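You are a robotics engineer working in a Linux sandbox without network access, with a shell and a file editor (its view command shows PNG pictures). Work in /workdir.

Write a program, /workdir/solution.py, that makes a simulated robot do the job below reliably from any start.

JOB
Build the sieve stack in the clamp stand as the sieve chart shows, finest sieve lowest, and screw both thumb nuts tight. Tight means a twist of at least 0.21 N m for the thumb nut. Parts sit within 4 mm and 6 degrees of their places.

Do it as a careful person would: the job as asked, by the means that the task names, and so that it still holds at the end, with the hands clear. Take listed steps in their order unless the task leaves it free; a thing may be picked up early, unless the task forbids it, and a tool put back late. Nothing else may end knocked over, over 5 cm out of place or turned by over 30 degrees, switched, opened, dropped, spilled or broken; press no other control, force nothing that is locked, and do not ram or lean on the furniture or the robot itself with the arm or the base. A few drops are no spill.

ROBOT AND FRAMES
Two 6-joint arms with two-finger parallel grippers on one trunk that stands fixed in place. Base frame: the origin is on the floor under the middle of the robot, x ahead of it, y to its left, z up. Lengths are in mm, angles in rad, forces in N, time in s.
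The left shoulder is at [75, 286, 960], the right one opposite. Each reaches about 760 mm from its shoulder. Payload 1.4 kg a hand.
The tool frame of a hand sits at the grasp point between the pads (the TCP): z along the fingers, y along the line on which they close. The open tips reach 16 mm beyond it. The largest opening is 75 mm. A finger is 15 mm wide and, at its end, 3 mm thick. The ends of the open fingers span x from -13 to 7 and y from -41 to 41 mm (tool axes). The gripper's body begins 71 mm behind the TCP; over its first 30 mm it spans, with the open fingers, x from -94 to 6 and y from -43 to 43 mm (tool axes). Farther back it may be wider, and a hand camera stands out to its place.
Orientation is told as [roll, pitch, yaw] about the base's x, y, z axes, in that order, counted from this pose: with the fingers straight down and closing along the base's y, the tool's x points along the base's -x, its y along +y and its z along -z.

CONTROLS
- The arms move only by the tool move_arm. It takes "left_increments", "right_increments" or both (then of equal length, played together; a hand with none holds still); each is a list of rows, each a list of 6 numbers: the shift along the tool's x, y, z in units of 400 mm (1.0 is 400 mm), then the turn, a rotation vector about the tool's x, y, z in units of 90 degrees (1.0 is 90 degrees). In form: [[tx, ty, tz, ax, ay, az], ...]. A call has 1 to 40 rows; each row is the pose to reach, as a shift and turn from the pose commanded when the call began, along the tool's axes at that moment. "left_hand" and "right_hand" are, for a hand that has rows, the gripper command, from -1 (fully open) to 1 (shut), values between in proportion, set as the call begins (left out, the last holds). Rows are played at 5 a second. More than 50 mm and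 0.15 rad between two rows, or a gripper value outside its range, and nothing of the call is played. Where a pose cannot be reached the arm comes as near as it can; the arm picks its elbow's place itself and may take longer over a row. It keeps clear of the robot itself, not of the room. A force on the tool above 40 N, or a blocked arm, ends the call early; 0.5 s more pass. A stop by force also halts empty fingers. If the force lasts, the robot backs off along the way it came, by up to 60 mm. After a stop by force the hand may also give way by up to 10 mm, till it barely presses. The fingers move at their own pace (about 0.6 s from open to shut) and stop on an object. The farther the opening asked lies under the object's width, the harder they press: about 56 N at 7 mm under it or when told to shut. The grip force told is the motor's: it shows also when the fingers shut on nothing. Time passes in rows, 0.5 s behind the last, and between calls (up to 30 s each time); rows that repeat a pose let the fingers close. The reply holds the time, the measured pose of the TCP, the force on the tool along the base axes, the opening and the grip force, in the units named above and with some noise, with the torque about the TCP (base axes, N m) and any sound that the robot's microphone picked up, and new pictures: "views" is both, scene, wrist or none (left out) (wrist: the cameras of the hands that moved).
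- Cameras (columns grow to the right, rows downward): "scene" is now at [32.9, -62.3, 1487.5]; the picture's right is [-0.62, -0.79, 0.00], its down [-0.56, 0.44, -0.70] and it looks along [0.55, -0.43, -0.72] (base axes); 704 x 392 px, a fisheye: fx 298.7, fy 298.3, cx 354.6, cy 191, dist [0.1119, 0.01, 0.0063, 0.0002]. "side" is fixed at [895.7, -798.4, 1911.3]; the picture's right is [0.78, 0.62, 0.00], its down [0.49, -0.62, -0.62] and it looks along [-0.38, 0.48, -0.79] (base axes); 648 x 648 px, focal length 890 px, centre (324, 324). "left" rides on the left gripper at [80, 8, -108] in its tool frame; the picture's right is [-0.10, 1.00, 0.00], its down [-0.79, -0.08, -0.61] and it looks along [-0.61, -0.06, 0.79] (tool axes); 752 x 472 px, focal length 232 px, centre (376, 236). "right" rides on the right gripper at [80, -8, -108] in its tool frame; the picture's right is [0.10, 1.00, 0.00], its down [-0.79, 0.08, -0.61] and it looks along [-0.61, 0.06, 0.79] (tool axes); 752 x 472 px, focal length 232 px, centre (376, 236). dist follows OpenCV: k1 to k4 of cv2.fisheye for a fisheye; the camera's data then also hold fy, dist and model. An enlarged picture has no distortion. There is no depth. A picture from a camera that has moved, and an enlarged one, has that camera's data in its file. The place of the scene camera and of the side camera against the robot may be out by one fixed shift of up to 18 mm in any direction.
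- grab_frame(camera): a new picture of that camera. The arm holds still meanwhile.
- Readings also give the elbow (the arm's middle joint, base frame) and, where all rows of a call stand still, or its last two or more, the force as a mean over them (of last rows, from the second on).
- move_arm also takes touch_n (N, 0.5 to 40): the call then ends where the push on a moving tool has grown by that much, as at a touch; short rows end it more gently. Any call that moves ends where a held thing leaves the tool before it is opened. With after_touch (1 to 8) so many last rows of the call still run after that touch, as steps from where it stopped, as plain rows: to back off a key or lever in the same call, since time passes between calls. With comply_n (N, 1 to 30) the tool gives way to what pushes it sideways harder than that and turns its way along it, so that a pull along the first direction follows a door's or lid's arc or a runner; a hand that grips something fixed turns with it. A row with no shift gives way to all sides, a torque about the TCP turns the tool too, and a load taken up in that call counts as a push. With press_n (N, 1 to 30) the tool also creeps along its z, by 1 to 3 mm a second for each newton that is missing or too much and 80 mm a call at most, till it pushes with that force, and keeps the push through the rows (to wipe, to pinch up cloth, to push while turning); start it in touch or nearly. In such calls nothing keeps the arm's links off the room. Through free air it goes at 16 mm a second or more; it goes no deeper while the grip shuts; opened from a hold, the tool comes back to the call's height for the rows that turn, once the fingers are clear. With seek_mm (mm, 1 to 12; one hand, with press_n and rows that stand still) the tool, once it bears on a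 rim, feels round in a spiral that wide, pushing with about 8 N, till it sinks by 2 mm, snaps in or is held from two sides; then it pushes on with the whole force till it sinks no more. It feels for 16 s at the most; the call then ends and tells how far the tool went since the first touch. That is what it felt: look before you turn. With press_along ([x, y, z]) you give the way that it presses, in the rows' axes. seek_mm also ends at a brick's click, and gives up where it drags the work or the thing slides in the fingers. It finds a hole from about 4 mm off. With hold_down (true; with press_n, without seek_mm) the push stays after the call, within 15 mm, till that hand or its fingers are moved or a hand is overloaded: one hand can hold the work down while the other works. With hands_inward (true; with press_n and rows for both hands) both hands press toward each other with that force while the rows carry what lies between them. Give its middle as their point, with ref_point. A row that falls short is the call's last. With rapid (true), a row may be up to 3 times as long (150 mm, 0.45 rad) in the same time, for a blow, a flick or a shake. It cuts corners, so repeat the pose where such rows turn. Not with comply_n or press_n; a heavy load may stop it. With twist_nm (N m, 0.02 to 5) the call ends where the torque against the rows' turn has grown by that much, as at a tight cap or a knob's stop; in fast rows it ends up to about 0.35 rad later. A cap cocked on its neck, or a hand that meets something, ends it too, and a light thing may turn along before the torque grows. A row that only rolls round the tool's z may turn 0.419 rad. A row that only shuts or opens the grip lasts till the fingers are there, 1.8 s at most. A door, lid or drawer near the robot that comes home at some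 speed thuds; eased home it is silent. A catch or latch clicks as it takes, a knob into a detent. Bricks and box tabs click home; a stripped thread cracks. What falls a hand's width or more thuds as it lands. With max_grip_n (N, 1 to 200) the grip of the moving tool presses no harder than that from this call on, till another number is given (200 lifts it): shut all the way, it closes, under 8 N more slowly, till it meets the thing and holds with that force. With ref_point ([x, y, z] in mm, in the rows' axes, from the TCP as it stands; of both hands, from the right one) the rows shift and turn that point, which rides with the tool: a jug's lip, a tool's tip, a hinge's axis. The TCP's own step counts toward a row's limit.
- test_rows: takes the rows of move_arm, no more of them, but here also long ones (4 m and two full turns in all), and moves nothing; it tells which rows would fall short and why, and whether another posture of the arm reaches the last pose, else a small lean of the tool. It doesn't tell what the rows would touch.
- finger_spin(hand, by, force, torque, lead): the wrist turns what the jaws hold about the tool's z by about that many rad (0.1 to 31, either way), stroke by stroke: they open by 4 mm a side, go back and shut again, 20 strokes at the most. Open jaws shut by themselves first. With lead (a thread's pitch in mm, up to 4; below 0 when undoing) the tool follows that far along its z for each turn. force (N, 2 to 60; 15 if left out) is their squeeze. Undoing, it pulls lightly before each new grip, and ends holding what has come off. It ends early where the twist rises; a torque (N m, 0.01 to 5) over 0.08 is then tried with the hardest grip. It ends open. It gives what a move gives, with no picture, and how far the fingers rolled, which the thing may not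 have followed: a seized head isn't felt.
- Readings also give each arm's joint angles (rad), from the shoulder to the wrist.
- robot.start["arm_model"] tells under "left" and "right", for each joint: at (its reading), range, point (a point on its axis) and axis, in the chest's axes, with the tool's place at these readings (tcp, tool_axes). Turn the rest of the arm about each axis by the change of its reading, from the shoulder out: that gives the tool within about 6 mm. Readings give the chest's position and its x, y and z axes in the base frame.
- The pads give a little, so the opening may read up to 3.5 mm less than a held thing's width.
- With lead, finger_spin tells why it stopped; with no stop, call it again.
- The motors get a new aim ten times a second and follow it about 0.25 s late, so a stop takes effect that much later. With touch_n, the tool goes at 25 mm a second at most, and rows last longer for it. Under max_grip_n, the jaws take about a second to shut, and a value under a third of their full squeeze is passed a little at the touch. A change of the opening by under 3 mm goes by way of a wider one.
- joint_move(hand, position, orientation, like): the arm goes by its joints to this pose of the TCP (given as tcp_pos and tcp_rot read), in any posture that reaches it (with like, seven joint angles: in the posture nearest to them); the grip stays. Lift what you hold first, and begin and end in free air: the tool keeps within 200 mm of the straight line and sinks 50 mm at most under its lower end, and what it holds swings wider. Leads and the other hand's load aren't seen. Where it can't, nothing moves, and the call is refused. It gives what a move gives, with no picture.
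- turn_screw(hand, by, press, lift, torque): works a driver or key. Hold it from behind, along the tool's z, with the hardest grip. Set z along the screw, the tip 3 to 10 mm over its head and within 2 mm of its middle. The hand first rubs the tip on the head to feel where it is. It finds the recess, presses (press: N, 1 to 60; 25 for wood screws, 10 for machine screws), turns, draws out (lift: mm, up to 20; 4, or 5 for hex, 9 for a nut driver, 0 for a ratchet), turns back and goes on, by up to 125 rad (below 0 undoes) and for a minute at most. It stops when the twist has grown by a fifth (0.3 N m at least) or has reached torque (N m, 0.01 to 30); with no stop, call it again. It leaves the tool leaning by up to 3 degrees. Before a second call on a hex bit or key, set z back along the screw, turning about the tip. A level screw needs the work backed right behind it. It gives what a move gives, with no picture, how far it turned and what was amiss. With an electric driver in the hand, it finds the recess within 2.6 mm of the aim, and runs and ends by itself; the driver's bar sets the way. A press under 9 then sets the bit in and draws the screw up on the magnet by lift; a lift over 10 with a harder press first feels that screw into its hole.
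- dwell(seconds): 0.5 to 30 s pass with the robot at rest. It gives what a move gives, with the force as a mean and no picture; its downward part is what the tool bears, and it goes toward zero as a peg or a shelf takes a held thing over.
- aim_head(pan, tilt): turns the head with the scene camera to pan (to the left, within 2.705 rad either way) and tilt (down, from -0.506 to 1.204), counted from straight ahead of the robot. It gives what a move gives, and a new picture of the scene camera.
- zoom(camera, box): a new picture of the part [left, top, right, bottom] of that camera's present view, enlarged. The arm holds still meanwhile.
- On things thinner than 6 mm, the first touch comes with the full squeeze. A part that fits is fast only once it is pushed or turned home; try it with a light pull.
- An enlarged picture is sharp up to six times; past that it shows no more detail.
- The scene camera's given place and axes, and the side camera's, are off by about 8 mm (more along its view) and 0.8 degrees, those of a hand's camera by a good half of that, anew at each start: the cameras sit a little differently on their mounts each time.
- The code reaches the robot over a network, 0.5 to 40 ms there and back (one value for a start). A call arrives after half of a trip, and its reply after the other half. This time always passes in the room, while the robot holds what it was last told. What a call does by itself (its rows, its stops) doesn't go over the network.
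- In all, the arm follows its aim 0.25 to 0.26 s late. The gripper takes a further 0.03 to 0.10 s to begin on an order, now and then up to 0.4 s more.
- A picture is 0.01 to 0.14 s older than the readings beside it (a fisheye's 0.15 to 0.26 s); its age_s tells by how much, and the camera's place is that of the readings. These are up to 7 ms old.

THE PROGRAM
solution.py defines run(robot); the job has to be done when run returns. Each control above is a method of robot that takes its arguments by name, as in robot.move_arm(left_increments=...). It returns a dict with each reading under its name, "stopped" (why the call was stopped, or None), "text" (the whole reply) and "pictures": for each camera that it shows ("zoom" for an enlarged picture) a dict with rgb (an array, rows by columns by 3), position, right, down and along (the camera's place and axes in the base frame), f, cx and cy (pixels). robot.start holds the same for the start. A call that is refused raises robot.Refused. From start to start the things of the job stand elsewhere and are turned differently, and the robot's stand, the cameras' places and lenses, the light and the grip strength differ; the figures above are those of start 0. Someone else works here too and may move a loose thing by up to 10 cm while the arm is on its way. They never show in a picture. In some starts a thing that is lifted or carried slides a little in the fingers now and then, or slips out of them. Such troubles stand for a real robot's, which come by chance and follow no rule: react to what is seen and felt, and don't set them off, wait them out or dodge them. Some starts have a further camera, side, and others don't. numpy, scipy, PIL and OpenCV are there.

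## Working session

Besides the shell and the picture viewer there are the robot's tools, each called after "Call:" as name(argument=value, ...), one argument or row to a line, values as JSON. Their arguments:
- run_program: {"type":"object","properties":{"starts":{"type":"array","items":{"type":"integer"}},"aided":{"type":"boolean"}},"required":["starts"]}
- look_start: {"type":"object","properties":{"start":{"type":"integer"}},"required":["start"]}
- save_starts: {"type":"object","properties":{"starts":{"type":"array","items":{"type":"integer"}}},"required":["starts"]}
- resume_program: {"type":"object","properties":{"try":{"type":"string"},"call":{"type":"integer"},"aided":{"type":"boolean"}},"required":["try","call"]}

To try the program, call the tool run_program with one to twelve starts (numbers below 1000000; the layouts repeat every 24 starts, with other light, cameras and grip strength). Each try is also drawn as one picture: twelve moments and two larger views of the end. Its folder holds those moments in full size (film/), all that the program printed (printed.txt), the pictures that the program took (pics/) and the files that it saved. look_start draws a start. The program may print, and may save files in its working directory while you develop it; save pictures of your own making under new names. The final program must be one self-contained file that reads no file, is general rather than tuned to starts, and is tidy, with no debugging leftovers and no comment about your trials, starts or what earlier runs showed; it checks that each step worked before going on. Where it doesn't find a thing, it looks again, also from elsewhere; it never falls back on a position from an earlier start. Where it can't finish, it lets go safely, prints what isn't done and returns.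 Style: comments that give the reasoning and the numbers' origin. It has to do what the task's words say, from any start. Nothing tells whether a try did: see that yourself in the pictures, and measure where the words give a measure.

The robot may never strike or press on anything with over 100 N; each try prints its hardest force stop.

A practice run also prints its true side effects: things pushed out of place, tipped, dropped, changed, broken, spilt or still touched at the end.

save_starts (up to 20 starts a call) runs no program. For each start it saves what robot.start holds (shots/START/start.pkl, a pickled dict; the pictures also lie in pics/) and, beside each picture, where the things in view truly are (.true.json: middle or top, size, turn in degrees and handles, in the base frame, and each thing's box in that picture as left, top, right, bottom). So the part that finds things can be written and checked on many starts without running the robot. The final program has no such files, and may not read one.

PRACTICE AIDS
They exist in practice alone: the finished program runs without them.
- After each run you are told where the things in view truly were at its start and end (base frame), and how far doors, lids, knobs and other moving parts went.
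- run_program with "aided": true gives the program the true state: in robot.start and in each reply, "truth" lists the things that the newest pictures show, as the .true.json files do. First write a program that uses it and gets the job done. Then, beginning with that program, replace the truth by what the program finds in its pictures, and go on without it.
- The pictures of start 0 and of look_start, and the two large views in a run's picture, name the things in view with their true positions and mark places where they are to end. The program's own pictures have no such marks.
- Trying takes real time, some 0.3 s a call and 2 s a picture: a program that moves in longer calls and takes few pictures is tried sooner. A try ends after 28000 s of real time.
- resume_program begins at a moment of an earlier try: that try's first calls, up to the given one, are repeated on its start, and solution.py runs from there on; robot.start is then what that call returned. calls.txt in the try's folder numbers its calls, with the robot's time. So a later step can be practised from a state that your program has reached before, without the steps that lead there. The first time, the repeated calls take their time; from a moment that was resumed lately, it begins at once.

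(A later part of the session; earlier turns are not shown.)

```bash
cd /workdir && cat dev/b.sh dev/m0.py dev/lg.sh dev/fs.py dev/mv.py dev/ds.py; ls dev; cat dev/harness.py 2>/dev/null | head -150
```

```text
#!/bin/bash
# dev/b.sh MAIN [RUN CALL]: builds a development solution.py
cd /workdir; { cat src/*.py dev/harness.py; if [ -n "$2" ]; then echo "RESUME = ('$2', $3)"; else echo "RESUME = None"; fi; cat dev/$1.py; } > solution.py; python3 -m py_compile solution.py
def main(job):
    if job is None: job = Job(SPY); job.done = 0
    else: job.assemble()
    steps = steps_of(job)[job.done:]
    while steps and attempt(job, *steps[0]):
        steps.pop(0); job.done += 1; checkpoint(job)
    clear_hands(job); print('left', len(steps))
#!/bin/bash
# dev/lg.sh RUN a b [grep]: log lines of calls a..b
awk -v a=$2 -v b=$3 '{n=($1=="!!")?$2:$1; if (n+0>0) c=n+0; if (c>=a && c<=b) print}' /workdir/runs/$1/log.txt | grep -E "${4:-.}" | sed -E 's/ +/ /g; s/ [0-9.]+s$//; s/\[ /[/g' | cut -c1-130
# dev/fs.py RUN ncols scale calls... -> /tmp/s.png (overlay pictures)
import sys,glob
from PIL import Image,ImageDraw
d=glob.glob(f'/workdir/runs/{sys.argv[1]}*')[0] if '_' not in sys.argv[1] else '/workdir/runs/'+sys.argv[1]; nc=int(sys.argv[2]); s=float(sys.argv[3]); N=[]
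A=sorted(int(f[-8:-4]) for f in glob.glob(d+'/f[0-9]*.jpg'))
for a in sys.argv[4:]:
    N+=[n for n in A if int(a.split('-')[0])<=n<=int(a.split('-')[-1])]
w,h=int(752*s),int(472*s); W=Image.new('RGB',(w*min(nc,len(N)),h*((len(N)+nc-1)//nc)))
for k,n in enumerate(N):
    im=Image.open(f'{d}/f{n:04d}.jpg').resize((w,h),Image.LANCZOS); ImageDraw.Draw(im).text((4,4),str(n),fill=(255,255,0)); W.paste(im,(w*(k%nc),h*(k//nc)))
W.save('/tmp/s.png')
# dev/mv.py RUN a b : moves in joint space
exec(open('/workdir/dev/refit.py').read().split("if __name__")[0])
np.set_printoptions(precision=1,legacy='1.25')
M=_U(open(rdir(sys.argv[1])+'/moves.pkl','rb')).load(); P={}
for n,a,aim,rd,gap,F,T,k in M:
    b=ARM_BASE*(1,1 if a=='left' else -1,1); qa,sa=posture(b,aim); qr,sr=posture(b,rd)
    if int(sys.argv[2])<=n<=int(sys.argv[3]): print(n,a[0],k,'dA',aim[0]-P[a][0][0],'dR',rd[0]-P[a][1][0],'dqA',np.int32(1e3*(qa-P[a][2])),'dqR',np.int32(1e3*(qr-P[a][3])),'lead',np.int32(1e3*(qa-qr)),round(sa))
    P[a]=aim,rd,qa,qr
# neutral dataset access: D(run) -> list of dicts; view(d), shp(desc), oth(d)
exec(open('/workdir/dev/v.py').read())
G=globals()
def D(run):
    if not os.path.exists(f'/workdir/data/{run}.pkl'):
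        P={int(np.array(Image.open(f).convert('RGB')).astype(np.int64).sum()):f for f in glob.glob(f'/workdir/runs/{run}/pics/*zoom.png')}
        pickle.dump([d|dict(file=P.get(d['sum'])) for d in pickle.load(open(f'/workdir/runs/{run}/fits.pkl','rb'))],open(f'/workdir/data/{run}.pkl','wb'))
    return pickle.load(open(f'/workdir/data/{run}.pkl','rb'))
def view(d): return View(np.array(Image.open(d['file']).convert('RGB')),*d['cam'])
def kind(d): return d['shape'] if isinstance(d['shape'],str) else d['shape'][0]
def shp(s,play=0.8):
    if isinstance(s,str): return G[s]
    if s[0]=='GRIPPER': return gripper(abs(s[1]))
    S=STAND
    for k,at in s[1]: S=S.joined(G[k],at,play)
    return S
def oth(d): return [(shp(s),p) for s,p in d['others']]
def told(d):
    j=json.load(open(d['file'][:-4]+'.json')); return np.array(j['position'],float),turn(turn_vector(np.c_[j['right'],j['down'],j['along']].astype(float)))
def err(d,pose):
    """offset and turn (deg) from the told camera to the camera in the job's frame, at a point 130 mm ahead"""
    cam=compose(compose(d['guess'],inverse(pose)),d['cam'][:2]); t=told(d)
    return (t[0]+130*t[1][:,2])-(cam[0]+130*cam[1][:,2]),turn_vector(cam[1]@t[1].T)/DEG
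b.sh
bench.py
conv.py
db.py
decoy.py
ds.py
e1.py
e2.py
e3.py
e4.py
e5.py
e6.py
e7.py
e8.py
e9.py
ed.py
fs.py
harness.py
hz.py
kin.py
lay.py
lg.sh
m0.py
m1.py
m2.py
m3.py
m4.py
m5.py
m6.py
mk.sh
mkbench.py
mock.py
mv.py
notes.py
pnp.py
prof.py
refit.py
sheet.py
simctl.py
tplan.py
tsurvey.py
tswing.py
util.py
v.py
xbase.py
# ---- development harness (never part of the final program) ----
import pickle, io, traceback, time, os
from PIL import Image
np.set_printoptions(precision=1, suppress=True, linewidth=200, legacy='1.25')
G = globals()
_print = print; _log = open('log.txt', 'w')
def print(*a, **k):
    t = str(a[0])
    if t.startswith('Could not'): a = (SPY.n, *a)
    _print(*a, file=_log, flush=True)
    if not t.startswith(('  ', '==')) and ' PICK ' not in t: _print(*a)
SHN = {id(G[k]): k for k in ('SIEVE','LID','BAR','SLEEVE','NUT','STAND','FINGERTIPS')}
class Spy:
    def __init__(s, robot, n=0):
        s.r = robot; s.n = n; s.start = robot.start; s.Refused = robot.Refused; s.truth = robot.start.get('truth'); s.t = 0; s.last = {}; s.cost = {}
    def __getattr__(s, name):
        def call(**k):
            s.n += 1; t0 = time.time(); r = getattr(s.r, name)(**k); s.cost.setdefault(name, []).append(time.time() - t0)
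            if r.get('truth') and r.get('pictures'): s.truth = r['truth']
            s.t = r.get('t', s.t)
            if 'left_tcp_pos' in r: s.last = r
            odd = [x for x in r if 'reach' in x or 'sound' in x or 'heard' in x]
            if r.get('stopped') or odd: print(f'  !! {s.n}', r.get('stopped'), [(x[:40], str(r[x])[:80]) for x in odd])
            return r
        return call
SPY = None; T0 = time.time()
def _draw(view, shape, pose, others, im=None, col=(0,255,255)):
    im = np.ascontiguousarray(view.rgb.astype(np.uint8)).copy() if im is None else im
    P, T, _ = shape.edges(pose, view.eye, others); px, _ = view.outline(pose, P, T)
    for u, v in px[view.shows(px)]: cv2.circle(im, (int(round(u)), int(round(v))), 1, col, -1)
    return im
class _P(pickle.Pickler):
    def persistent_id(s, o):
        if o is SPY: return 'SPY'
        if id(o) in SHN: return SHN[id(o)]
        if isinstance(o, type) and G.get(o.__name__) is o and o.__module__ == Job.__module__: return o.__name__
    def reducer_override(s, o):
        if not isinstance(o, type) and type(o).__module__ == Job.__module__: return (object.__new__, (type(o),), {k: v for k, v in o.__dict__.items() if k not in ('smooth', 'maps')})
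        return NotImplemented
class _U(pickle.Unpickler):
    def persistent_load(s, k): return G[k]
def dump(o, f):
    with open(f, 'wb') as h: _P(h).dump(o)
def load(f): return _U(open(f, 'rb')).load()
_locate = locate; _last = [None, None]; FITS = []
def locate(v, shape, guess, reach, tilt, yaw=0.0, others=()):
    t0 = time.time(); fit = _locate(v, shape, guess, reach, tilt, yaw, others)
    nm = SHN.get(id(shape), 'ASM'); extra = ''; drawn = shape
    at = np.zeros(3) if nm not in ('ASM', 'STAND') else Z * np.clip(v.eye[2] - 50 - guess[0][2], 0, 240)
    if nm == 'ASM' and fit.slides is not None:
        drawn = Shape(shape.bodies, shape.step, (), shape.places + fit.slides); extra = f'top {(guess[1] @ drawn.places[min(len(drawn.places) - 1, 11)])[:2]}'
    print(f'  {SPY.n} {nm} r{reach:g} s{fit.support:.2f} d', fit.pose[0] + fit.pose[1] @ at - guess[0] - guess[1] @ at, 'a', turn_vector(fit.pose[1] @ guess[1].T) / DEG, extra, f'{time.time()-t0:.1f}s')
    im = _draw(v, drawn, fit.pose, others, _last[1] if _last[0] == SPY.n else None, (255,0,255) if _last[0] == SPY.n else (0,255,255)); _last[:] = SPY.n, im
    Image.fromarray(im[::-1, ::-1]).save(f'f{SPY.n:04d}.jpg', quality=80)
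    FITS.append(dict(n=SPY.n, sum=int(v.rgb.astype(np.int64).sum()), cam=(v.eye, v.axes, v.f, v.centre), shape=_desc(shape), guess=guess, reach=reach, tilt=tilt, yaw=yaw, others=[(_desc(s), p) for s, p in others], pose=fit.pose, support=fit.support, slides=fit.slides))
    return fit
def _desc(s):
    if id(s) in SHN: return SHN[id(s)]
    if type(s.bodies[0]) is Hull:
        P = s.bodies[1].planes; return ('GRIPPER', 2 * P[np.argmin(P[:, 1]), 3])
    return ('ASM', [(next(k for k in SHN.values() if G[k].bodies[0] is b), at.copy()) for b, at in zip(s.bodies[4:], s.places[4:])])
def tr(names, near):
    C = [t for t in SPY.truth or [] if any(n in t['name'] for n in names)]
    return min(C, key=lambda t: norm(np.array(t['centre']) - near)) if C else None
def wrap_method(cls, name, before=None, after=None):
    f = getattr(cls, name, None)
    if f is None: return
    def g(s, *a, **k):
        if before: before(s, *a, **k)
        r = f(s, *a, **k)
        if after: after(s, r, *a, **k)
        return r
    setattr(cls, name, g)
def _fit_after(job, miss, arm, seat, *a):
    p = compose(arm.pose, arm.hold); nm = arm.held.name.split()[-1]
    t = tr(['test sieve' if nm == 'sieve' else nm], p[0]); s = tr(['clamp stand'], p[0]); extra = ''
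    if t and s:
        T = np.array(t['centre'], float) - t['size'][2] / 2 * Z - np.array([*s['centre'][:2], 775]); extra = f"true {T - (seat[0] - job.stand.pose[0])} tilt {t.get('tilt')} yaw {t['yaw']} stand {s['centre'][:2]} {s['yaw']} {s.get('tilt')}"
    print(f'  {SPY.n} miss', miss, f'lean {lean(p[1])/DEG:.1f} gap {arm.gap}', extra)
wrap_method(Job, 'sight_fit', after=_fit_after)
wrap_method(Job, 'pick', before=lambda j, c, p: print(f'{SPY.n} t={SPY.t:.0f} PICK {p.name}', p.pose[0], f'{c.arm.name} tilt {c.tilt/DEG:.0f} yaw {c.pick_yaw/DEG:.0f}/{c.place_yaw/DEG:.0f} ease {c.ease:.0f}'),
            after=lambda j, r, c, p: print(f'  held gap {c.arm.gap} hold', c.arm.hold[0], 'offset', c.arm.offset, 'skew', turn_vector(c.arm.skew) / DEG))
wrap_method(Job, 'survey', after=lambda j, r, *a, **k: print(f'  {SPY.n}', "survey", len(j.loose), 'of', len(j.to_fit), 'bench', round(j.bench, 1), j.stand.pose[0]))
wrap_method(Arm, 'lower', after=lambda a, r, goal, *x, **k: print(f'  {SPY.n} lowered', a.pose[0] - goal[0], 'cmd', a.aim[0] - a.reading[0]))
MOVES = []
wrap_method(Arm, 'play', after=lambda a, r, aims, *x, **k: MOVES.append((SPY.n, a.name, a.aim, a.reading, a.gap, SPY.last[a.name + '_force'], SPY.last[a.name + '_wrist_torque'], len(aims))))
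def checkpoint(job):
    dump(job, f'state{SPY.n:04d}.pkl'); print(f'== checkpoint {SPY.n} t {SPY.t:.0f} wall {time.time() - T0:.0f}')
def tru(p):
    t = tr(['nut'], p); s = tr(['clamp stand'], p)
    return f"nut {t and (t['centre'], t['yaw'])} st {s and (s['centre'][:2], s['yaw'], s.get('tilt'))}".replace('.0', '')
wrap_method(Swing, 'swing_back', after=lambda s, h: print(f'  {SPY.n} h {h:.2f}', s.lack(s.yaws[0]), tru(s.place()[0])))
wrap_method(Swing, 'rehearse', after=lambda s, h: print(f'  {SPY.n} rehearsed', s.arm.name, s.yaws / DEG, s.friction))
def run(robot):
    global SPY
    SPY = Spy(robot, RESUME[1] if RESUME else 0)
    try:
        main(load(f'/workdir/runs/{RESUME[0]}/state{RESUME[1]:04d}.pkl') if RESUME else None)
    except Exception: print(traceback.format_exc()[-900:])
    dump(FITS, 'fits.pkl'); dump(MOVES, 'moves.pkl'); print('calls', SPY.n, 't', SPY.t, 'wall', round(time.time() - T0), {k: (len(v), round(sum(v))) for k, v in SPY.cost.items()})
```

```bash
cd /workdir && dev/lg.sh 034_start50 401 575 | head -120
```

```text
 401 ASM r12 s0.67 d [-0.2 -1.1 -0.3] a [-0.1 0.2 -0.3] top [2.6 0.3]
 401 SLEEVE r6 s0.79 d [2.9 0.8 -0.7] a [0.1 -0.3 0. ]
== checkpoint 401 t 640 wall 682
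401 t=640 PICK sleeve [411. 49.4 802.7] right tilt 46 yaw 45/28 ease 13
 404 SLEEVE r25 s0.75 d [-7.1 15.1 4.3] a [2.6 1. 0. ]
 406 SLEEVE r7 s0.77 d [-0.6 -0.5 -0.9] a [3.3 1.2 0. ]
 408 SLEEVE r5 s0.80 d [0.5 -1.3 -0.5] a [3.3 1.3 -0. ]
 411 SLEEVE r6 s0.77 d [-1.3 0.9 1.5] a [1.4 -0.5 0. ]
 held gap 17.7 hold [10.4 0.1 16.2] offset [4.8 18.6 -10.4] skew [-0.4 5.9 1.1]
 413 ASM r20 s0.57 d [-2.7 5.4 -1. ] a [1.9 1. -0.2] top [2.4 0. ]
 413 SLEEVE r5 s0.46 d [-1.9 -1.1 0.5] a [-1.5 2.8 0. ]
 413 SLEEVE r16 s0.62 d [6. 5.2 7.7] a [0.5 8.6 0. ]
 416 ASM r7 s0.60 d [-2.4 -2.7 2. ] a [0. 0.2 -0.1] top [2.4 0.7]
 416 SLEEVE r3 s0.22 d [0.4 -0.6 4.6] a [-0.3 -0.2 -0. ]
 416 SLEEVE r12 s0.62 d [0.9 -1.9 -10.6] a [-3.7 -1.2 -0. ]
 416 miss [3.5 -0.5 28.2] lean 3.8 gap 17.7 
 420 ASM r7 s0.63 d [-0.1 0.6 0.5] a [-0.2 0. 0. ] top [3.2 1. ]
 420 SLEEVE r3 s0.55 d [0.3 0.3 0. ] a [-0.4 0.3 -0. ]
 420 miss [-0.2 -1.1 31.8] lean 0.4 gap 17.7 
 422 ASM r7 s0.64 d [0.1 -0.1 1.6] a [0.1 -0.1 0. ] top [3.6 1.2]
 422 SLEEVE r3 s0.59 d [0.2 0.1 -0.1] a [-0.1 -0.3 -0. ]
 422 miss [0.4 -0.9 32. ] lean 0.2 gap 17.7 
 425 lowered [2. 2.7 24.3] cmd [-0.7 -1.8 -2.1]
 426 ASM r7 s0.64 d [-1.4 0.2 -0.9] a [-0.1 0. -0.3] top [3.9 1.2]
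 426 SLEEVE r3 s0.56 d [-1.1 -0.2 0.1] a [-0.2 0.5 0. ]
 426 miss [2.3 1.9 28.7] lean 1.2 gap 17.7 
 427 ASM r7 s0.64 d [0.1 0.2 -0.3] a [-0.1 -0. -0.2] top [4. 1.]
 427 SLEEVE r3 s0.61 d [-0.7 -0.4 -0. ] a [-0.1 0.2 0. ]
 427 miss [0.9 0.9 28.7] lean 1.0 gap 17.7 
 430 ASM r7 s0.64 d [-0.1 0.7 1.2] a [0.2 0. 0.3] top [4.1 1.2]
 430 SLEEVE r3 s0.58 d [-0.1 -0. 0. ] a [-0.1 0.4 0. ]
 430 miss [0.2 -1.6 31.8] lean 0.6 gap 17.7 
 432 ASM r7 s0.65 d [0. -0. 0.3] a [-0.1 -0. 0.1] top [4.1 1.2]
 432 SLEEVE r3 s0.63 d [-0.1 -0.2 -0.1] a [1.2 -0.4 0. ]
 432 miss [-0.1 -1.7 32.5] lean 1.1 gap 17.7 
 435 ASM r7 s0.64 d [0.6 -0.2 -1.3] a [-0. 0.2 -0.1] top [4.1 1.2]
 435 SLEEVE r3 s0.56 d [0.5 0.5 0.1] a [-0.5 -0.2 0. ]
 435 miss [-0.7 -0.7 34.7] lean 0.6 gap 17.6 
 439 lowered [3.6 3.6 23.9] cmd [-0.4 -2.6 -2.9]
 440 ASM r7 s0.64 d [-1.4 -0.2 0.3] a [0. -0.1 -0.3] top [4.2 1.1]
 440 SLEEVE r3 s0.59 d [0.4 0.1 -0. ] a [-0.1 -0.1 -0. ]
 440 miss [5.5 3.7 26.4] lean 2.0 gap 17.6 
 441 ASM r7 s0.65 d [-0.1 0. -0. ] a [-0. 0. -0.1] top [4.3 1.1]
 441 SLEEVE r3 s0.58 d [-0.1 -0.1 0. ] a [-0.4 0.1 -0. ]
 441 miss [6.5 4.2 26.5] lean 1.8 gap 17.6 
 445 ASM r7 s0.64 d [1.2 -0.4 0.2] a [0. -0.1 0.2] top [4.2 1.2]
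 445 SLEEVE r3 s0.55 d [0.6 0.1 -0. ] a [-0.3 -0.1 -0. ]
 445 SLEEVE r12 s0.52 d [-4.1 -2.3 1.6] a [1.5 -8.1 -0. ]
 445 miss [-0.7 -0.5 32.6] lean 0.5 gap 17.6 
 448 lowered [4.7 0.6 25.4] cmd [-0.3 -0.1 -3.1]
 449 ASM r7 s0.63 d [-0.8 -0.5 -0.3] a [0. 0. -0.1] top [4.1 1.1]
 449 SLEEVE r3 s0.57 d [-0.1 0. -0. ] a [-0.2 0.2 0. ]
 449 miss [4.7 0. 28.7] lean 1.9 gap 17.6 
 450 ASM r7 s0.63 d [-0.1 -0.1 -0. ] a [0. 0. 0.] top [4.2 1.2]
 450 SLEEVE r3 s0.60 d [-0.4 -0.2 -0.1] a [1.1 -0.1 -0. ]
 450 miss [3.3 -0.6 28.5] lean 2.6 gap 17.6 
 453 ASM r7 s0.63 d [0.7 1.6 0.7] a [-0.1 0. 0.3] top [4. 1.3]
 453 SLEEVE r3 s0.61 d [0. -0.5 0.1] a [-0.4 -0.3 -0. ]
 453 miss [-1.1 -3. 33.2] lean 0.4 gap 17.6 
 456 ASM r7 s0.65 d [0.2 -0.3 -0.7] a [0.1 0.2 0. ] top [4.1 1.3]
 456 SLEEVE r3 s0.59 d [-0.2 0.6 -0. ] a [-0.1 0.2 0. ]
 456 miss [0. -0.2 35.7] lean 0.2 gap 17.6 
 460 lowered [4.1 2.6 22.4] cmd [0.1 -1.8 -2. ]
 461 ASM r7 s0.64 d [-0.3 -0.7 -0. ] a [-0. -0.2 -0.3] top [4. 1.1]
 461 SLEEVE r3 s0.57 d [-0. -0.1 0. ] a [-0.1 0.1 0. ]
 461 miss [5.6 3.6 25.2] lean 1.4 gap 17.6 
462 Could not fit the sleeve: the sleeve stops 26 mm from its seat.
 473 lowered [6.4 4.9 23.7] cmd [-1.8 -1.9 -4.6]
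 489 ASM r45 s0.64 d [9.3 -2.5 -24.3] a [-2.4 -0.3 2. ] top [4. 1.3]
 490 ASM r10 s0.65 d [0.5 0.2 0.1] a [0. -0.2 -1.3] top [3.9 1.4]
 493 ASM r45 s0.57 d [13. 15.9 1.5] a [2.3 -5.3 -0.7] top [3.8 1.5]
 494 ASM r10 s0.57 d [-1.6 0. 0.3] a [-0. -0.4 -0.3] top [3.8 1.4]
 494 survey 3 of 3 bench 802.7 [554.5 -93.1 802.7]
494 t=757 PICK sleeve [414.7 52.8 802.7] right tilt 44 yaw 45/28 ease 14
 497 SLEEVE r25 s0.74 d [-4.1 6.6 4.6] a [1.1 1. -0. ]
 499 SLEEVE r7 s0.80 d [-0.1 -0.6 -0.6] a [1.4 1.1 0. ]
 501 SLEEVE r5 s0.80 d [0.4 -0.6 0.2] a [1.4 1.2 0. ]
 504 SLEEVE r6 s0.74 d [0.7 -0.2 1. ] a [0.9 0.7 -0. ]
 held gap 17.9 hold [9.1 0.2 16.7] offset [2.5 22.3 -10.7] skew [-2.3 5.8 1. ]
 506 ASM r20 s0.61 d [1.1 -2.9 1.1] a [0.1 0.6 0.1] top [3.7 0.2]
 506 SLEEVE r5 s0.44 d [-1.2 0.2 0.1] a [-2.2 0.4 -0. ]
 506 SLEEVE r16 s0.58 d [10.4 7.5 12.8] a [-1.1 6.1 0. ]
 509 ASM r7 s0.59 d [-0.3 -1.6 2.6] a [-0.3 0. -0.6] top [2.9 0. ]
 509 SLEEVE r3 s0.32 d [0.9 -1.3 0. ] a [-0.5 -0.4 0. ]
 509 SLEEVE r12 s0.45 d [0.5 -0.6 -12.9] a [-3.2 -1.8 -0. ]
 509 miss [-2.1 -0.2 23.5] lean 3.4 gap 17.9 
 511 ASM r7 s0.61 d [0.3 0.1 -0.1] a [0. 0.2 -0. ] top [2.7 0.1]
 511 SLEEVE r3 s0.49 d [-0.4 -0.2 -0.8] a [-1.4 2.7 0. ]
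 511 SLEEVE r12 s0.48 d [-7.1 -4.8 -2.2] a [0.3 -1.7 0. ]
 511 miss [-1. -1.4 32.1] lean 3.0 gap 17.9 
 516 ASM r7 s0.61 d [-0.5 0.8 1.9] a [0. -0.3 0. ] top [2.5 0.1]
 516 SLEEVE r3 s0.50 d [-1.2 -1.9 -3. ] a [0.6 0.4 0. ]
 516 SLEEVE r12 s0.53 d [-6.2 -4.5 -2.5] a [-1. 0.4 0. ]
 516 miss [-3.1 -3.6 25.5] lean 1.4 gap 17.9 
 521 ASM r7 s0.63 d [-0.6 -1.3 0.1] a [-0.1 0.4 -0.2] top [2.6 0.3]
 521 SLEEVE r3 s0.55 d [-2.3 -2.3 -0.1] a [1.5 0.1 0. ]
 521 miss [-0.6 -3.2 33.7] lean 1.7 gap 17.5 
 523 ASM r7 s0.67 d [-0.7 1.4 -0.8] a [-0. 0.2 0.2] top [2.7 0.3]
 523 SLEEVE r3 s0.57 d [-0. 1.3 0. ] a [-0.1 0.2 0. ]
 523 miss [0.8 -1.2 35.3] lean 0.5 gap 17.5 
 527 lowered [3.6 2.9 24.8] cmd [0.5 -1. -1.2]
 528 ASM r7 s0.65 d [-0.4 0.8 0.2] a [0. -0.3 -0.2] top [2.6 0.1]
 528 SLEEVE r3 s0.62 d [-0.4 0.1 0. ] a [0.3 0.2 0. ]
 528 miss [4.3 2.5 27.1] lean 2.0 gap 17.5 
 529 ASM r7 s0.65 d [0. 0. 0.] a [-0. 0. -0.1] top [2.6 0. ]
 529 SLEEVE r3 s0.61 d [-0.3 -0.1 -0. ] a [0.2 0.2 0. ]
 529 miss [3.9 2.4 27.1] lean 2.1 gap 17.5 
 533 ASM r7 s0.64 d [0.6 -0.8 1.1] a [0.1 -0. 0.2] top [2.7 0.2]
 533 SLEEVE r3 s0.64 d [0.4 -0.3 0. ] a [-0.2 -0. -0. ]
 533 miss [-0.2 0.1 31.6] lean 0.1 gap 17.5 
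 536 lowered [2.2 2.2 25.1] cmd [-0.4 -1.7 -3.3]
 537 ASM r7 s0.65 d [-0.4 -0.5 -0.9] a [-0.1 0. -0.1] top [2.7 0.3]
 537 SLEEVE r3 s0.60 d [-0.4 0.3 0. ] a [0.2 0. 0. ]
 537 miss [2.4 2.4 28.8] lean 1.6 gap 17.5 
 538 ASM r7 s0.66 d [0. 0. 0.1] a [-0. -0. -0.] top [2.8 0.2]
 538 SLEEVE r3 s0.60 d [-0.3 -0.3 -0. ] a [0.6 0.1 0. ]
 538 miss [3.1 2.7 28.8] lean 2.0 gap 17.5 
 542 ASM r7 s0.64 d [0.9 0.5 1.5] a [0.2 -0.1 0.3] top [2.6 0.3]
 542 SLEEVE r3 s0.62 d [0.8 0. -0. ] a [-0.9 -0.1 -0. ]
 542 miss [1.1 -1.5 30.9] lean 0.9 gap 17.5 
```

```bash
cd /workdir && dev/lg.sh 034_start53 400 1000 'PICK|Could|!!|h [0-9-]|rehearsed|checkpoint|survey' | head -120
```

```text
== checkpoint 409 t 677 wall 727
409 t=677 PICK sleeve [477.7 260.1 784.8] left tilt 44 yaw -5/-42 ease 16
466 Could not fit the sleeve: the sleeve does not come to rest over its seat.
 498 survey 4 of 4 bench 784.8 [437.9 -7.3 784.8]
498 t=800 PICK sleeve [485.9 253.9 784.8] left tilt 44 yaw -6/-42 ease 16
== checkpoint 535 t 862 wall 949
535 t=862 PICK sleeve [323.3 -281.2 784.8] right tilt 38 yaw 32/44 ease 16
== checkpoint 566 t 908 wall 1000
566 t=908 PICK nut [390.6 -184.6 784.8] right tilt 38 yaw 19/31 ease 16
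== checkpoint 593 t 944 wall 1043
593 t=944 PICK nut [366.4 -109.1 784.8] right tilt 38 yaw 32/44 ease 16
== checkpoint 623 t 981 wall 1088
 643 rehearsed right [90.6 65.2 39.8 14.4 -11. -36.4] [0.03, 0.05, 0.04, 0.03, 0.04, 0.04]
 646 h 7.25 [1.1 0.6 -1. ] nut None st None
 653 h 6.83 [-0.7 -0.7 -0.7] nut None st None
 660 h 6.48 [-0.5 0.2 -0.8] nut None st None
 667 h 6.08 [0.2 0. -0.1] nut None st None
 !! 670 stopped in row 26 (right hand): the held thing left the tool; the commanded pose is now the measured one []
676 Could not run the right nut down: the right arm was stopped (stopped in row 26 (right hand): the held thing left the tool; the
 695 survey 0 of 0 bench 784.8 [437.9 -7.8 784.8]
 720 rehearsed right [91. 64.6 38.2 11.8 -14.6 -41. ] [0.05, 0.01, 0.04, 0.06, 0.04, 0.02]
 723 h 5.78 [-0.3 0.3 -0.3] nut None st None
 730 h 5.37 [0.6 -0.8 -0.3] nut None st None
 737 h 4.97 [0.1 -0.3 -0.3] nut None st None
 744 h 4.54 [-0.1 -0.8 -1.3] nut None st None
 751 h 4.13 [1.2 -0.5 0.2] nut None st None
 758 h 3.70 [0.1 -0.8 -0.8] nut None st None
 765 h 3.29 [-0.3 -0. -1.1] nut None st None
 772 h 2.85 [1.3 0.6 -0.6] nut None st None
 779 h 2.42 [-0.4 -1.2 -1.4] nut None st None
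 786 h 2.03 [0.4 -1.4 -0.1] nut None st None
 793 h 1.57 [0.5 0.2 -0.5] nut None st None
 800 h 1.12 [0. -0.5 -0.6] nut None st None
 807 h 0.70 [-0.1 -0.6 -0.8] nut None st None
 814 h 0.28 [0.7 0.2 -0.6] nut None st None
== checkpoint 822 t 1426 wall 1695
 848 rehearsed right [91. 66.6 42.2 17.8 -6.6 -31. ] [0.01, 0.0, 0.02, 0.04, 0.02, -0.04]
 851 h 6.88 [-2.1 1. -1. ] nut None st None
 !! 854 stopped in row 7 (right hand): the held thing left the tool; the commanded pose is now the measured one []
857 Could not screw the left nut tight: the right arm was stopped (stopped in row 7 (right hand): the held thing left the tool; th
869 Could not screw the left nut tight: the left arm has no free way.
880 Could not screw the left nut tight: the left arm has no free way.
891 Could not screw the left nut tight: the left arm has no free way.
902 Could not screw the left nut tight: the left arm has no free way.
```

```bash
cd /workdir && dev/lg.sh 034_start50 543 600 | head -50; ls runs/034_start50 | grep -v '^f0' ; ls runs/034_start50/film; dev/lg.sh 034_start53 822 870
```

```text
 545 ASM r7 s0.63 d [0.4 -1.6 -0.6] a [0. 0.1 -0.1] top [2.6 0.4]
 545 SLEEVE r3 s0.61 d [-0.5 0.2 0.1] a [-0.9 0.3 -0. ]
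 545 miss [-1.4 0.5 33.8] lean 0.9 gap 17.5 
 547 ASM r7 s0.65 d [-0.1 -0. 0.2] a [-0. -0.1 -0. ] top [2.5 0.3]
 547 SLEEVE r3 s0.55 d [0.5 -0.1 -0.1] a [0.1 -0.5 -0. ]
 547 miss [0.1 -0.7 32.8] lean 0.3 gap 17.5 
 550 lowered [2.5 1.5 24.3] cmd [-1. -1.2 -2.1]
 551 ASM r7 s0.64 d [-0.9 0.4 -0.7] a [-0.1 -0.1 -0.2] top [2.5 0.2]
 551 SLEEVE r3 s0.60 d [-0.8 -0.3 -0.1] a [0.7 0.3 0. ]
 551 miss [1.7 0.1 28. ] lean 2.2 gap 17.5 
 552 ASM r7 s0.64 d [-0.1 -0. 0. ] a [-0. 0. -0.1] top [2.6 0.2]
 552 SLEEVE r3 s0.63 d [-0.2 -0.1 0.1] a [-0.5 0.2 -0. ]
 552 miss [0.2 -0.7 28.1] lean 1.7 gap 17.5 
 557 ASM r7 s0.64 d [-0.5 2. -0.5] a [0. 0.2 0.4] top [2.5 0.3]
 557 SLEEVE r3 s0.61 d [0.8 0.1 0. ] a [-0.3 -0.2 -0. ]
 557 miss [1. -1.7 33.3] lean 0.4 gap 17.5 
 560 ASM r7 s0.64 d [0.4 -0. 0.6] a [0.1 -0.1 0. ] top [2.5 0.3]
 560 SLEEVE r3 s0.58 d [-0.1 0.2 -0. ] a [0.1 -0.1 -0. ]
 560 miss [-0.4 0. 33.3] lean 0.1 gap 17.5 
 564 lowered [2.2 1.7 23.5] cmd [-0.6 -1.4 -3. ]
 565 ASM r7 s0.64 d [-0.3 -0.6 -0.5] a [-0.1 -0.1 -0.4] top [2.4 0. ]
 565 SLEEVE r3 s0.62 d [-0. 0.1 -0. ] a [0.2 -0.1 0. ]
 565 miss [3.5 2.5 27. ] lean 2.0 gap 17.5 
565 Could not fit the sleeve: the sleeve stops 27 mm from its seat.
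 !! 566 None [('heard', 'thud, thud, thud, thud')]
 575 lowered [5.8 6.8 28.7] cmd [-1.1 -3.1 -4.9]
 592 ASM r45 s0.31 d [8.5 -0.7 -22.6] a [-1.2 2.7 -7.4] top [2.3 -1. ]
 592 ASM r55 s0.26 d [-13.5 15.1 40.1] a [-3. -7.7 7.6] top [2.2 -1.2]
592 Could not fit the sleeve: the left hand's camera does not find the stand.
calls.txt
film
film.png
fits.pkl
log.txt
moves.pkl
pics
printed.txt
solution.py
state0022.pkl
state0055.pkl
state0085.pkl
state0114.pkl
state0149.pkl
state0204.pkl
state0237.pkl
state0267.pkl
state0300.pkl
state0372.pkl
state0401.pkl
00_0s.png
01_39s.png
02_82s.png
03_130s.png
04_190s.png
05_268s.png
06_326s.png
07_456s.png
08_626s.png
09_810s.png
10_863s.png
11_938s.png
 825 ASM r25 s0.63 d [-7. -9. 8.] a [1.1 0.8 -0.7] top [2.1 0.8]
 830 ASM r8 s0.63 d [-3.3 3.6 0.5] a [0.2 0. 0.2] top [2.1 0.5]
 830 NUT r2.5 s0.73 d [0.3 1.3 -0.2] a [0. -0.1 0. ]
 835 ASM r10 s0.63 d [-2.8 0.5 0.5] a [0.3 0. -0.2] top [2.1 0.4]
 835 NUT r2.5 s0.77 d [0.6 1.6 0. ] a [0.1 -0.1 0. ]
 838 ASM r10 s0.67 d [0.8 3.3 -5.6] a [0.4 -0.8 0.6] top [1.8 0.3]
 838 NUT r2.5 s0.86 d [-0.1 2.4 0.1] a [0.1 0. -0. ]
 840 ASM r10 s0.68 d [-1.2 -3.2 4.8] a [-0.2 0.3 -0.3] top [2.1 0.5]
 840 NUT r2.5 s0.85 d [0.7 2.2 0. ] a [0.1 -0. 0. ]
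 842 ASM r10 s0.63 d [-2.8 -3.6 1.8] a [-0.1 1. 0.2] top [2.1 0.6]
 842 NUT r2.5 s0.68 d [1.1 1.6 -0.2] a [0. -0.1 -0. ]
 844 ASM r10 s0.60 d [-5.6 -1.1 -1.7] a [0.1 1.4 0.4] top [2.4 0.5]
 844 NUT r2.5 s0.71 d [1.9 1.4 0. ] a [0. -0.1 -0. ]
 846 ASM r10 s0.58 d [-5.7 0.4 -3.4] a [0.2 1. -0.3] top [2.1 0.2]
 846 NUT r2.5 s0.75 d [1.8 0.6 -0.1] a [-0. -0.1 0. ]
 848 ASM r10 s0.59 d [-0.9 2.6 -3.3] a [-0.2 0.2 0.6] top [1.8 0.3]
 848 NUT r2.5 s0.66 d [1.3 -0.1 -0.1] a [-0.1 -0. 0. ]
 848 rehearsed right [91. 66.6 42.2 17.8 -6.6 -31. ] [0.01, 0.0, 0.02, 0.04, 0.02, -0.04]
 851 ASM r10 s0.62 d [-0.3 -1. -0.1] a [-0.2 0.1 0.3] top [1.5 0.5]
 851 NUT r2.5 s0.80 d [-0.2 2.5 0.3] a [0.1 0. 0. ]
 851 h 6.88 [-2.1 1. -1. ] nut None st None
 !! 854 stopped in row 7 (right hand): the held thing left the tool; the commanded pose is now the measured one []
857 Could not screw the left nut tight: the right arm was stopped (stopped in row 7 (right hand): the held thing left the tool; th
869 Could not screw the left nut tight: the left arm has no free way.
```

View /workdir/runs/034_start50/film.png

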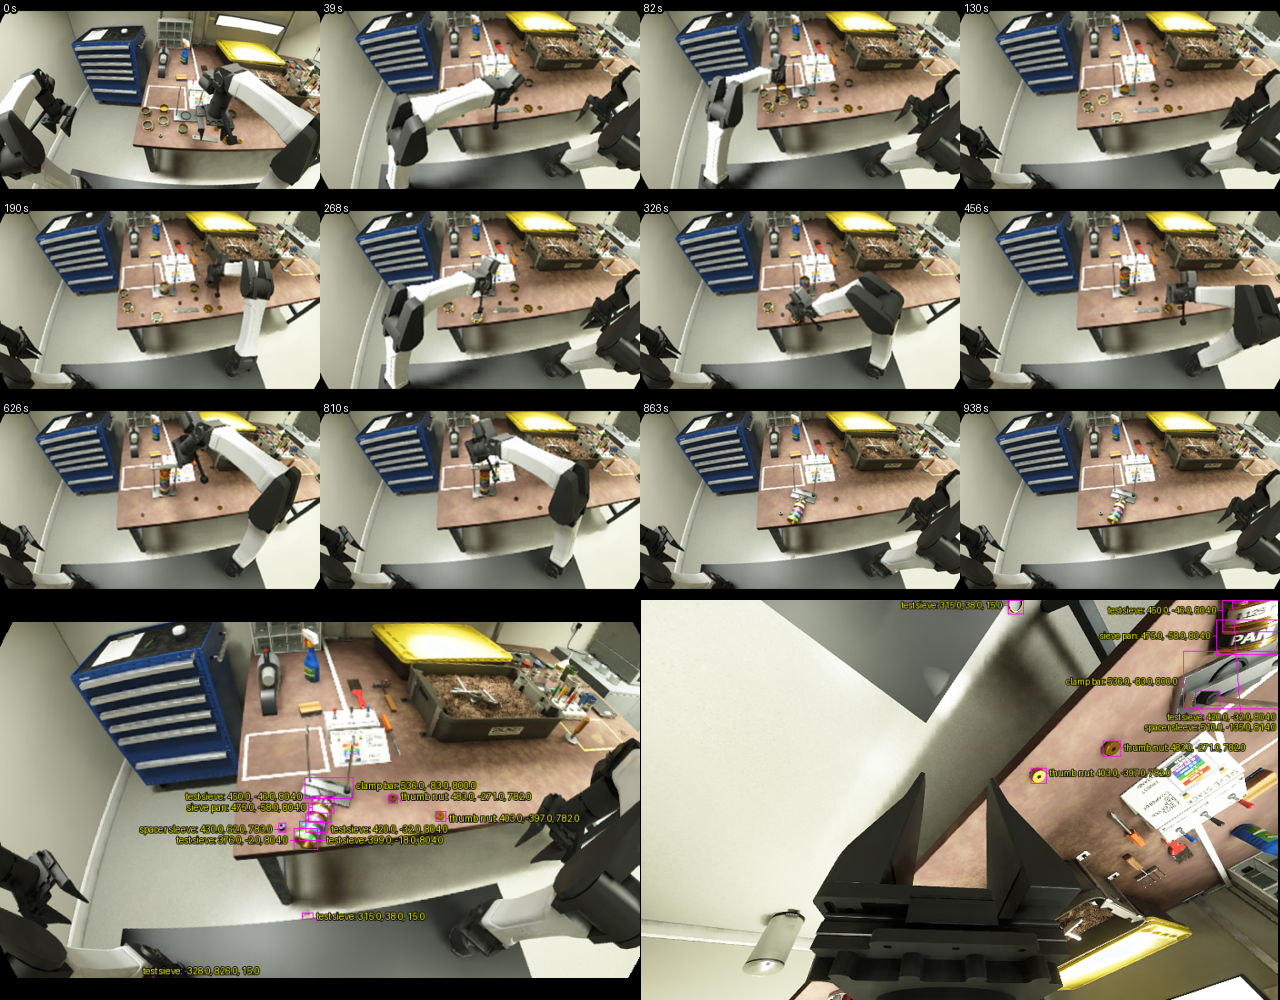

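View /workdir/runs/034_start53/film.png

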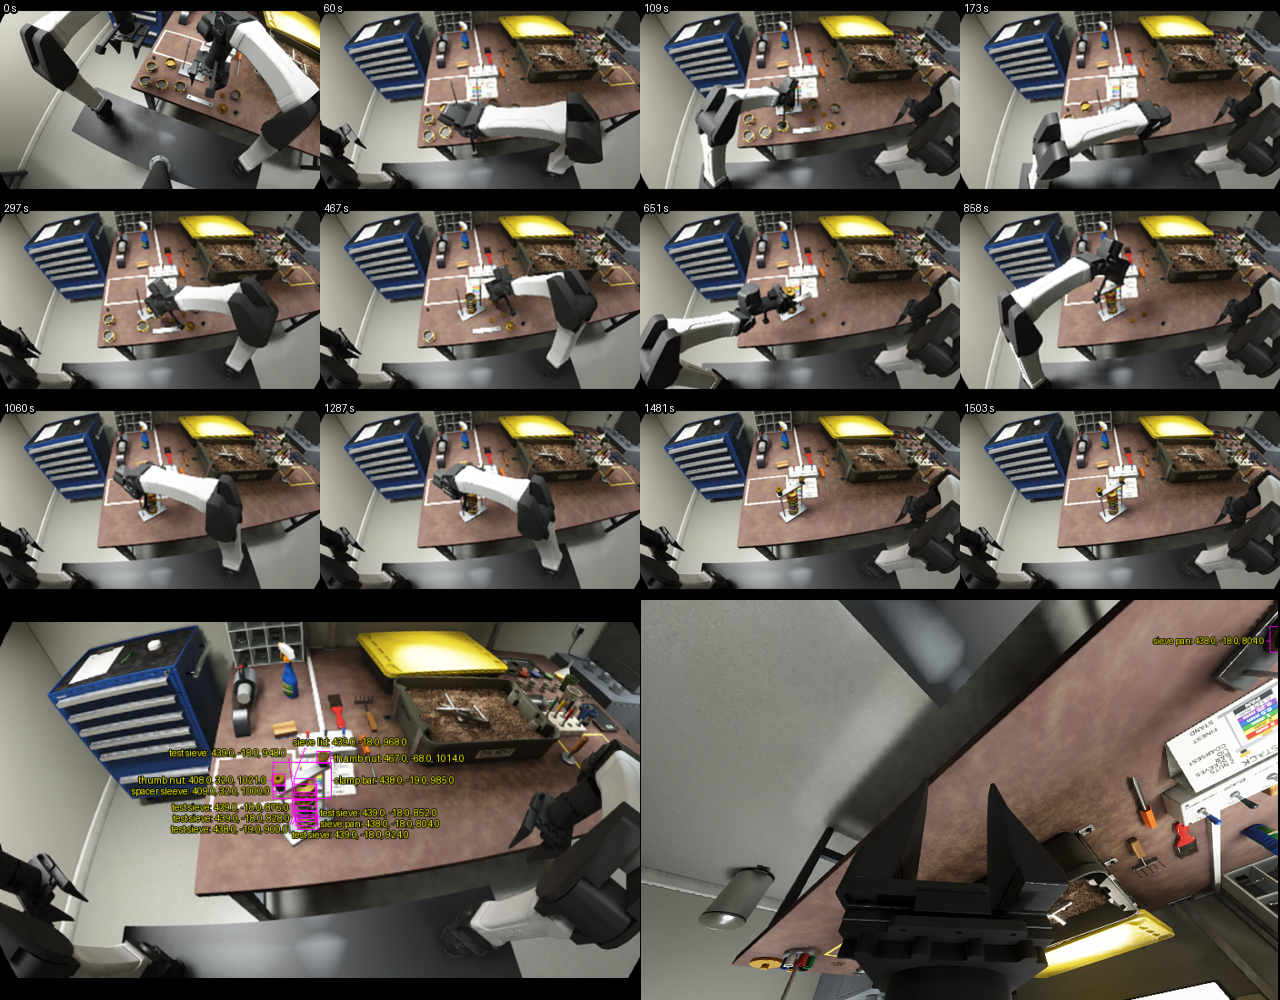

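```bash
cd /workdir && dev/lg.sh 034_start53 1 110; python3 dev/fs.py 034_start53 3 0.56 18-19 22-23 58-67
```

```text
 13 FINGERTIPS r20 s0.94 d [2.3 0.3 4.9] a [0.1 0.1 -0.1]
 15 STAND r45 s0.62 d [8.3 -1.7 -11.1] a [1.3 0.8 -2.9]
 16 STAND r10 s0.61 d [0.2 0.6 -0.3] a [0. -0. 0.6]
 18 FINGERTIPS r20 s0.89 d [0.8 -1.7 1.1] a [0.2 -0.1 -0.1]
 21 STAND r45 s0.65 d [0. 9.4 4.1] a [0.9 -1.1 0.2]
 22 STAND r10 s0.63 d [0.3 -0.5 -1.1] a [0.1 -0.5 1.2]
 22 survey 13 of 13 bench 784.8 [462.4 14.5 784.8]
== checkpoint 22 t 50 wall 88
22 t=50 PICK pan [470.9 152.2 784.8] left tilt 38 yaw -20/-7 ease 15
 26 SIEVE r25 s0.61 d [-3.5 -11.7 -5.7] a [-0.7 -0.2 -0. ]
 28 SIEVE r7 s0.56 d [-0.6 0.5 -0.1] a [-0.5 -0.1 0. ]
 30 SIEVE r5 s0.64 d [0.5 2.1 -0.2] a [-0.5 0. 0. ]
 33 SIEVE r6 s0.71 d [1.2 -2.3 0.3] a [0. -0.9 -0. ]
 held gap 35.0 hold [17.5 0. 20.5] offset [5.6 -4.7 -15.4] skew [-1.3 -0.8 2.3]
 35 STAND r20 s0.61 d [-2.5 -4.3 -3.1] a [-0.4 -0.8 1.1]
 35 SIEVE r5 s0.63 d [1.1 -0.1 -0.4] a [-0. -0.4 -0. ]
 38 STAND r7 s0.53 d [-0.2 -2.1 0.8] a [0. 0.8 0.3]
 38 STAND r20 s0.53 d [-0.2 -2.1 0.8] a [-0. 0.9 0.3]
 38 SIEVE r3 s0.73 d [-0.6 0.1 0.2] a [0.1 0.1 0. ]
 38 miss [0.2 3.5 15.7] lean 0.4 gap 35.0 
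 43 STAND r7 s0.51 d [-2.3 -2.8 0. ] a [-0. -0.6 1.4]
 43 STAND r20 s0.52 d [-2.3 -2.8 0.1] a [-0. -0.7 1.4]
 43 SIEVE r3 s0.72 d [0. 0. -0.] a [-0. -0.1 0. ]
 43 miss [2.6 2.8 9.2] lean 0.8 gap 35.1 
 48 STAND r7 s0.48 d [0.3 0. 1. ] a [-0.2 0. -0. ]
 48 STAND r20 s0.48 d [0.3 0. 1. ] a [-0.2 0.1 -0.1]
 48 SIEVE r3 s0.75 d [0.1 -0. -0.1] a [-0. -0.1 -0. ]
 48 miss [-1. 0.2 8.6] lean 0.2 gap 35.1 
 50 lowered [1.4 -0.2 2.9] cmd [-2.6 0. -6.1]
 51 STAND r7 s0.49 d [0.1 0.9 -2.3] a [0. 1. 1.3]
 51 STAND r20 s0.48 d [-1. 0.7 -1.9] a [0.2 0.6 0.7]
 51 SIEVE r3 s0.68 d [0. 0. -0.1] a [0.1 -0. -0. ]
 51 miss [1.6 -1.7 5.3] lean 1.5 gap 35.1 
 54 STAND r7 s0.50 d [1.7 -3.8 0.8] a [-0.8 -1.7 -0.3]
 54 STAND r20 s0.53 d [-1.8 -2.1 3.2] a [-0.1 -0.4 0.7]
 54 SIEVE r3 s0.74 d [0.1 -0. -0.1] a [-0.1 -0.1 0. ]
 54 miss [-0.8 3.9 10.8] lean 0.7 gap 35.1 
 59 STAND r7 s0.36 d [-4.3 -3.5 -1.8] a [-0.5 -0.7 3.5]
 59 STAND r20 s0.49 d [-5.7 -4.1 -0.9] a [0.2 -1.1 5.7]
 59 SIEVE r3 s0.70 d [0.2 -0. -0.1] a [-0. -0.1 0. ]
 59 miss [5.1 4.8 8.7] lean 1.1 gap 35.4 
 62 STAND r7 s0.51 d [-0.8 -1.7 0.1] a [0.5 0.7 0.6]
 62 STAND r20 s0.52 d [-0.9 -1.7 0.1] a [0.5 1. 0.7]
 62 SIEVE r3 s0.75 d [0.1 0. -0. ] a [-0. -0.1 -0. ]
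 62 miss [1. 1.7 9.5] lean 0.8 gap 35.4 
 67 STAND r7 s0.21 d [-0.8 -2.4 -6. ] a [-0.1 0.3 -0.4]
 67 STAND r20 s0.29 d [-12.8 -5.7 0.5] a [-0.8 0.3 2.9]
67 Could not fit the pan: the left hand's camera does not find the stand.
 79 lowered [11. -2.9 21.7] cmd [-2.2 0.4 -3. ]
 94 STAND r45 s0.63 d [8.2 -1.1 -5.6] a [1.5 0.8 -0.8]
 95 STAND r10 s0.63 d [0.4 -0.1 0.4] a [-0.2 0.4 0.9]
 98 STAND r45 s0.62 d [3. 5.1 6.5] a [1.1 -3. 2.3]
 99 STAND r10 s0.60 d [0.2 0.7 0.5] a [-0.7 1.2 -0.7]
 99 survey 13 of 13 bench 784.8 [440.9 -3.6 784.8]
99 t=192 PICK pan [483.4 149.6 784.8] left tilt 38 yaw -20/15 ease 14
 103 SIEVE r25 s0.61 d [-3.9 -4.9 -11.4] a [-0.5 -0.5 -0. ]
 106 SIEVE r7 s0.57 d [-0.8 0.3 -0. ] a [-0.5 -0.6 0. ]
 108 SIEVE r5 s0.60 d [1.4 1. -0.7] a [-0.4 -0.4 0. ]
```

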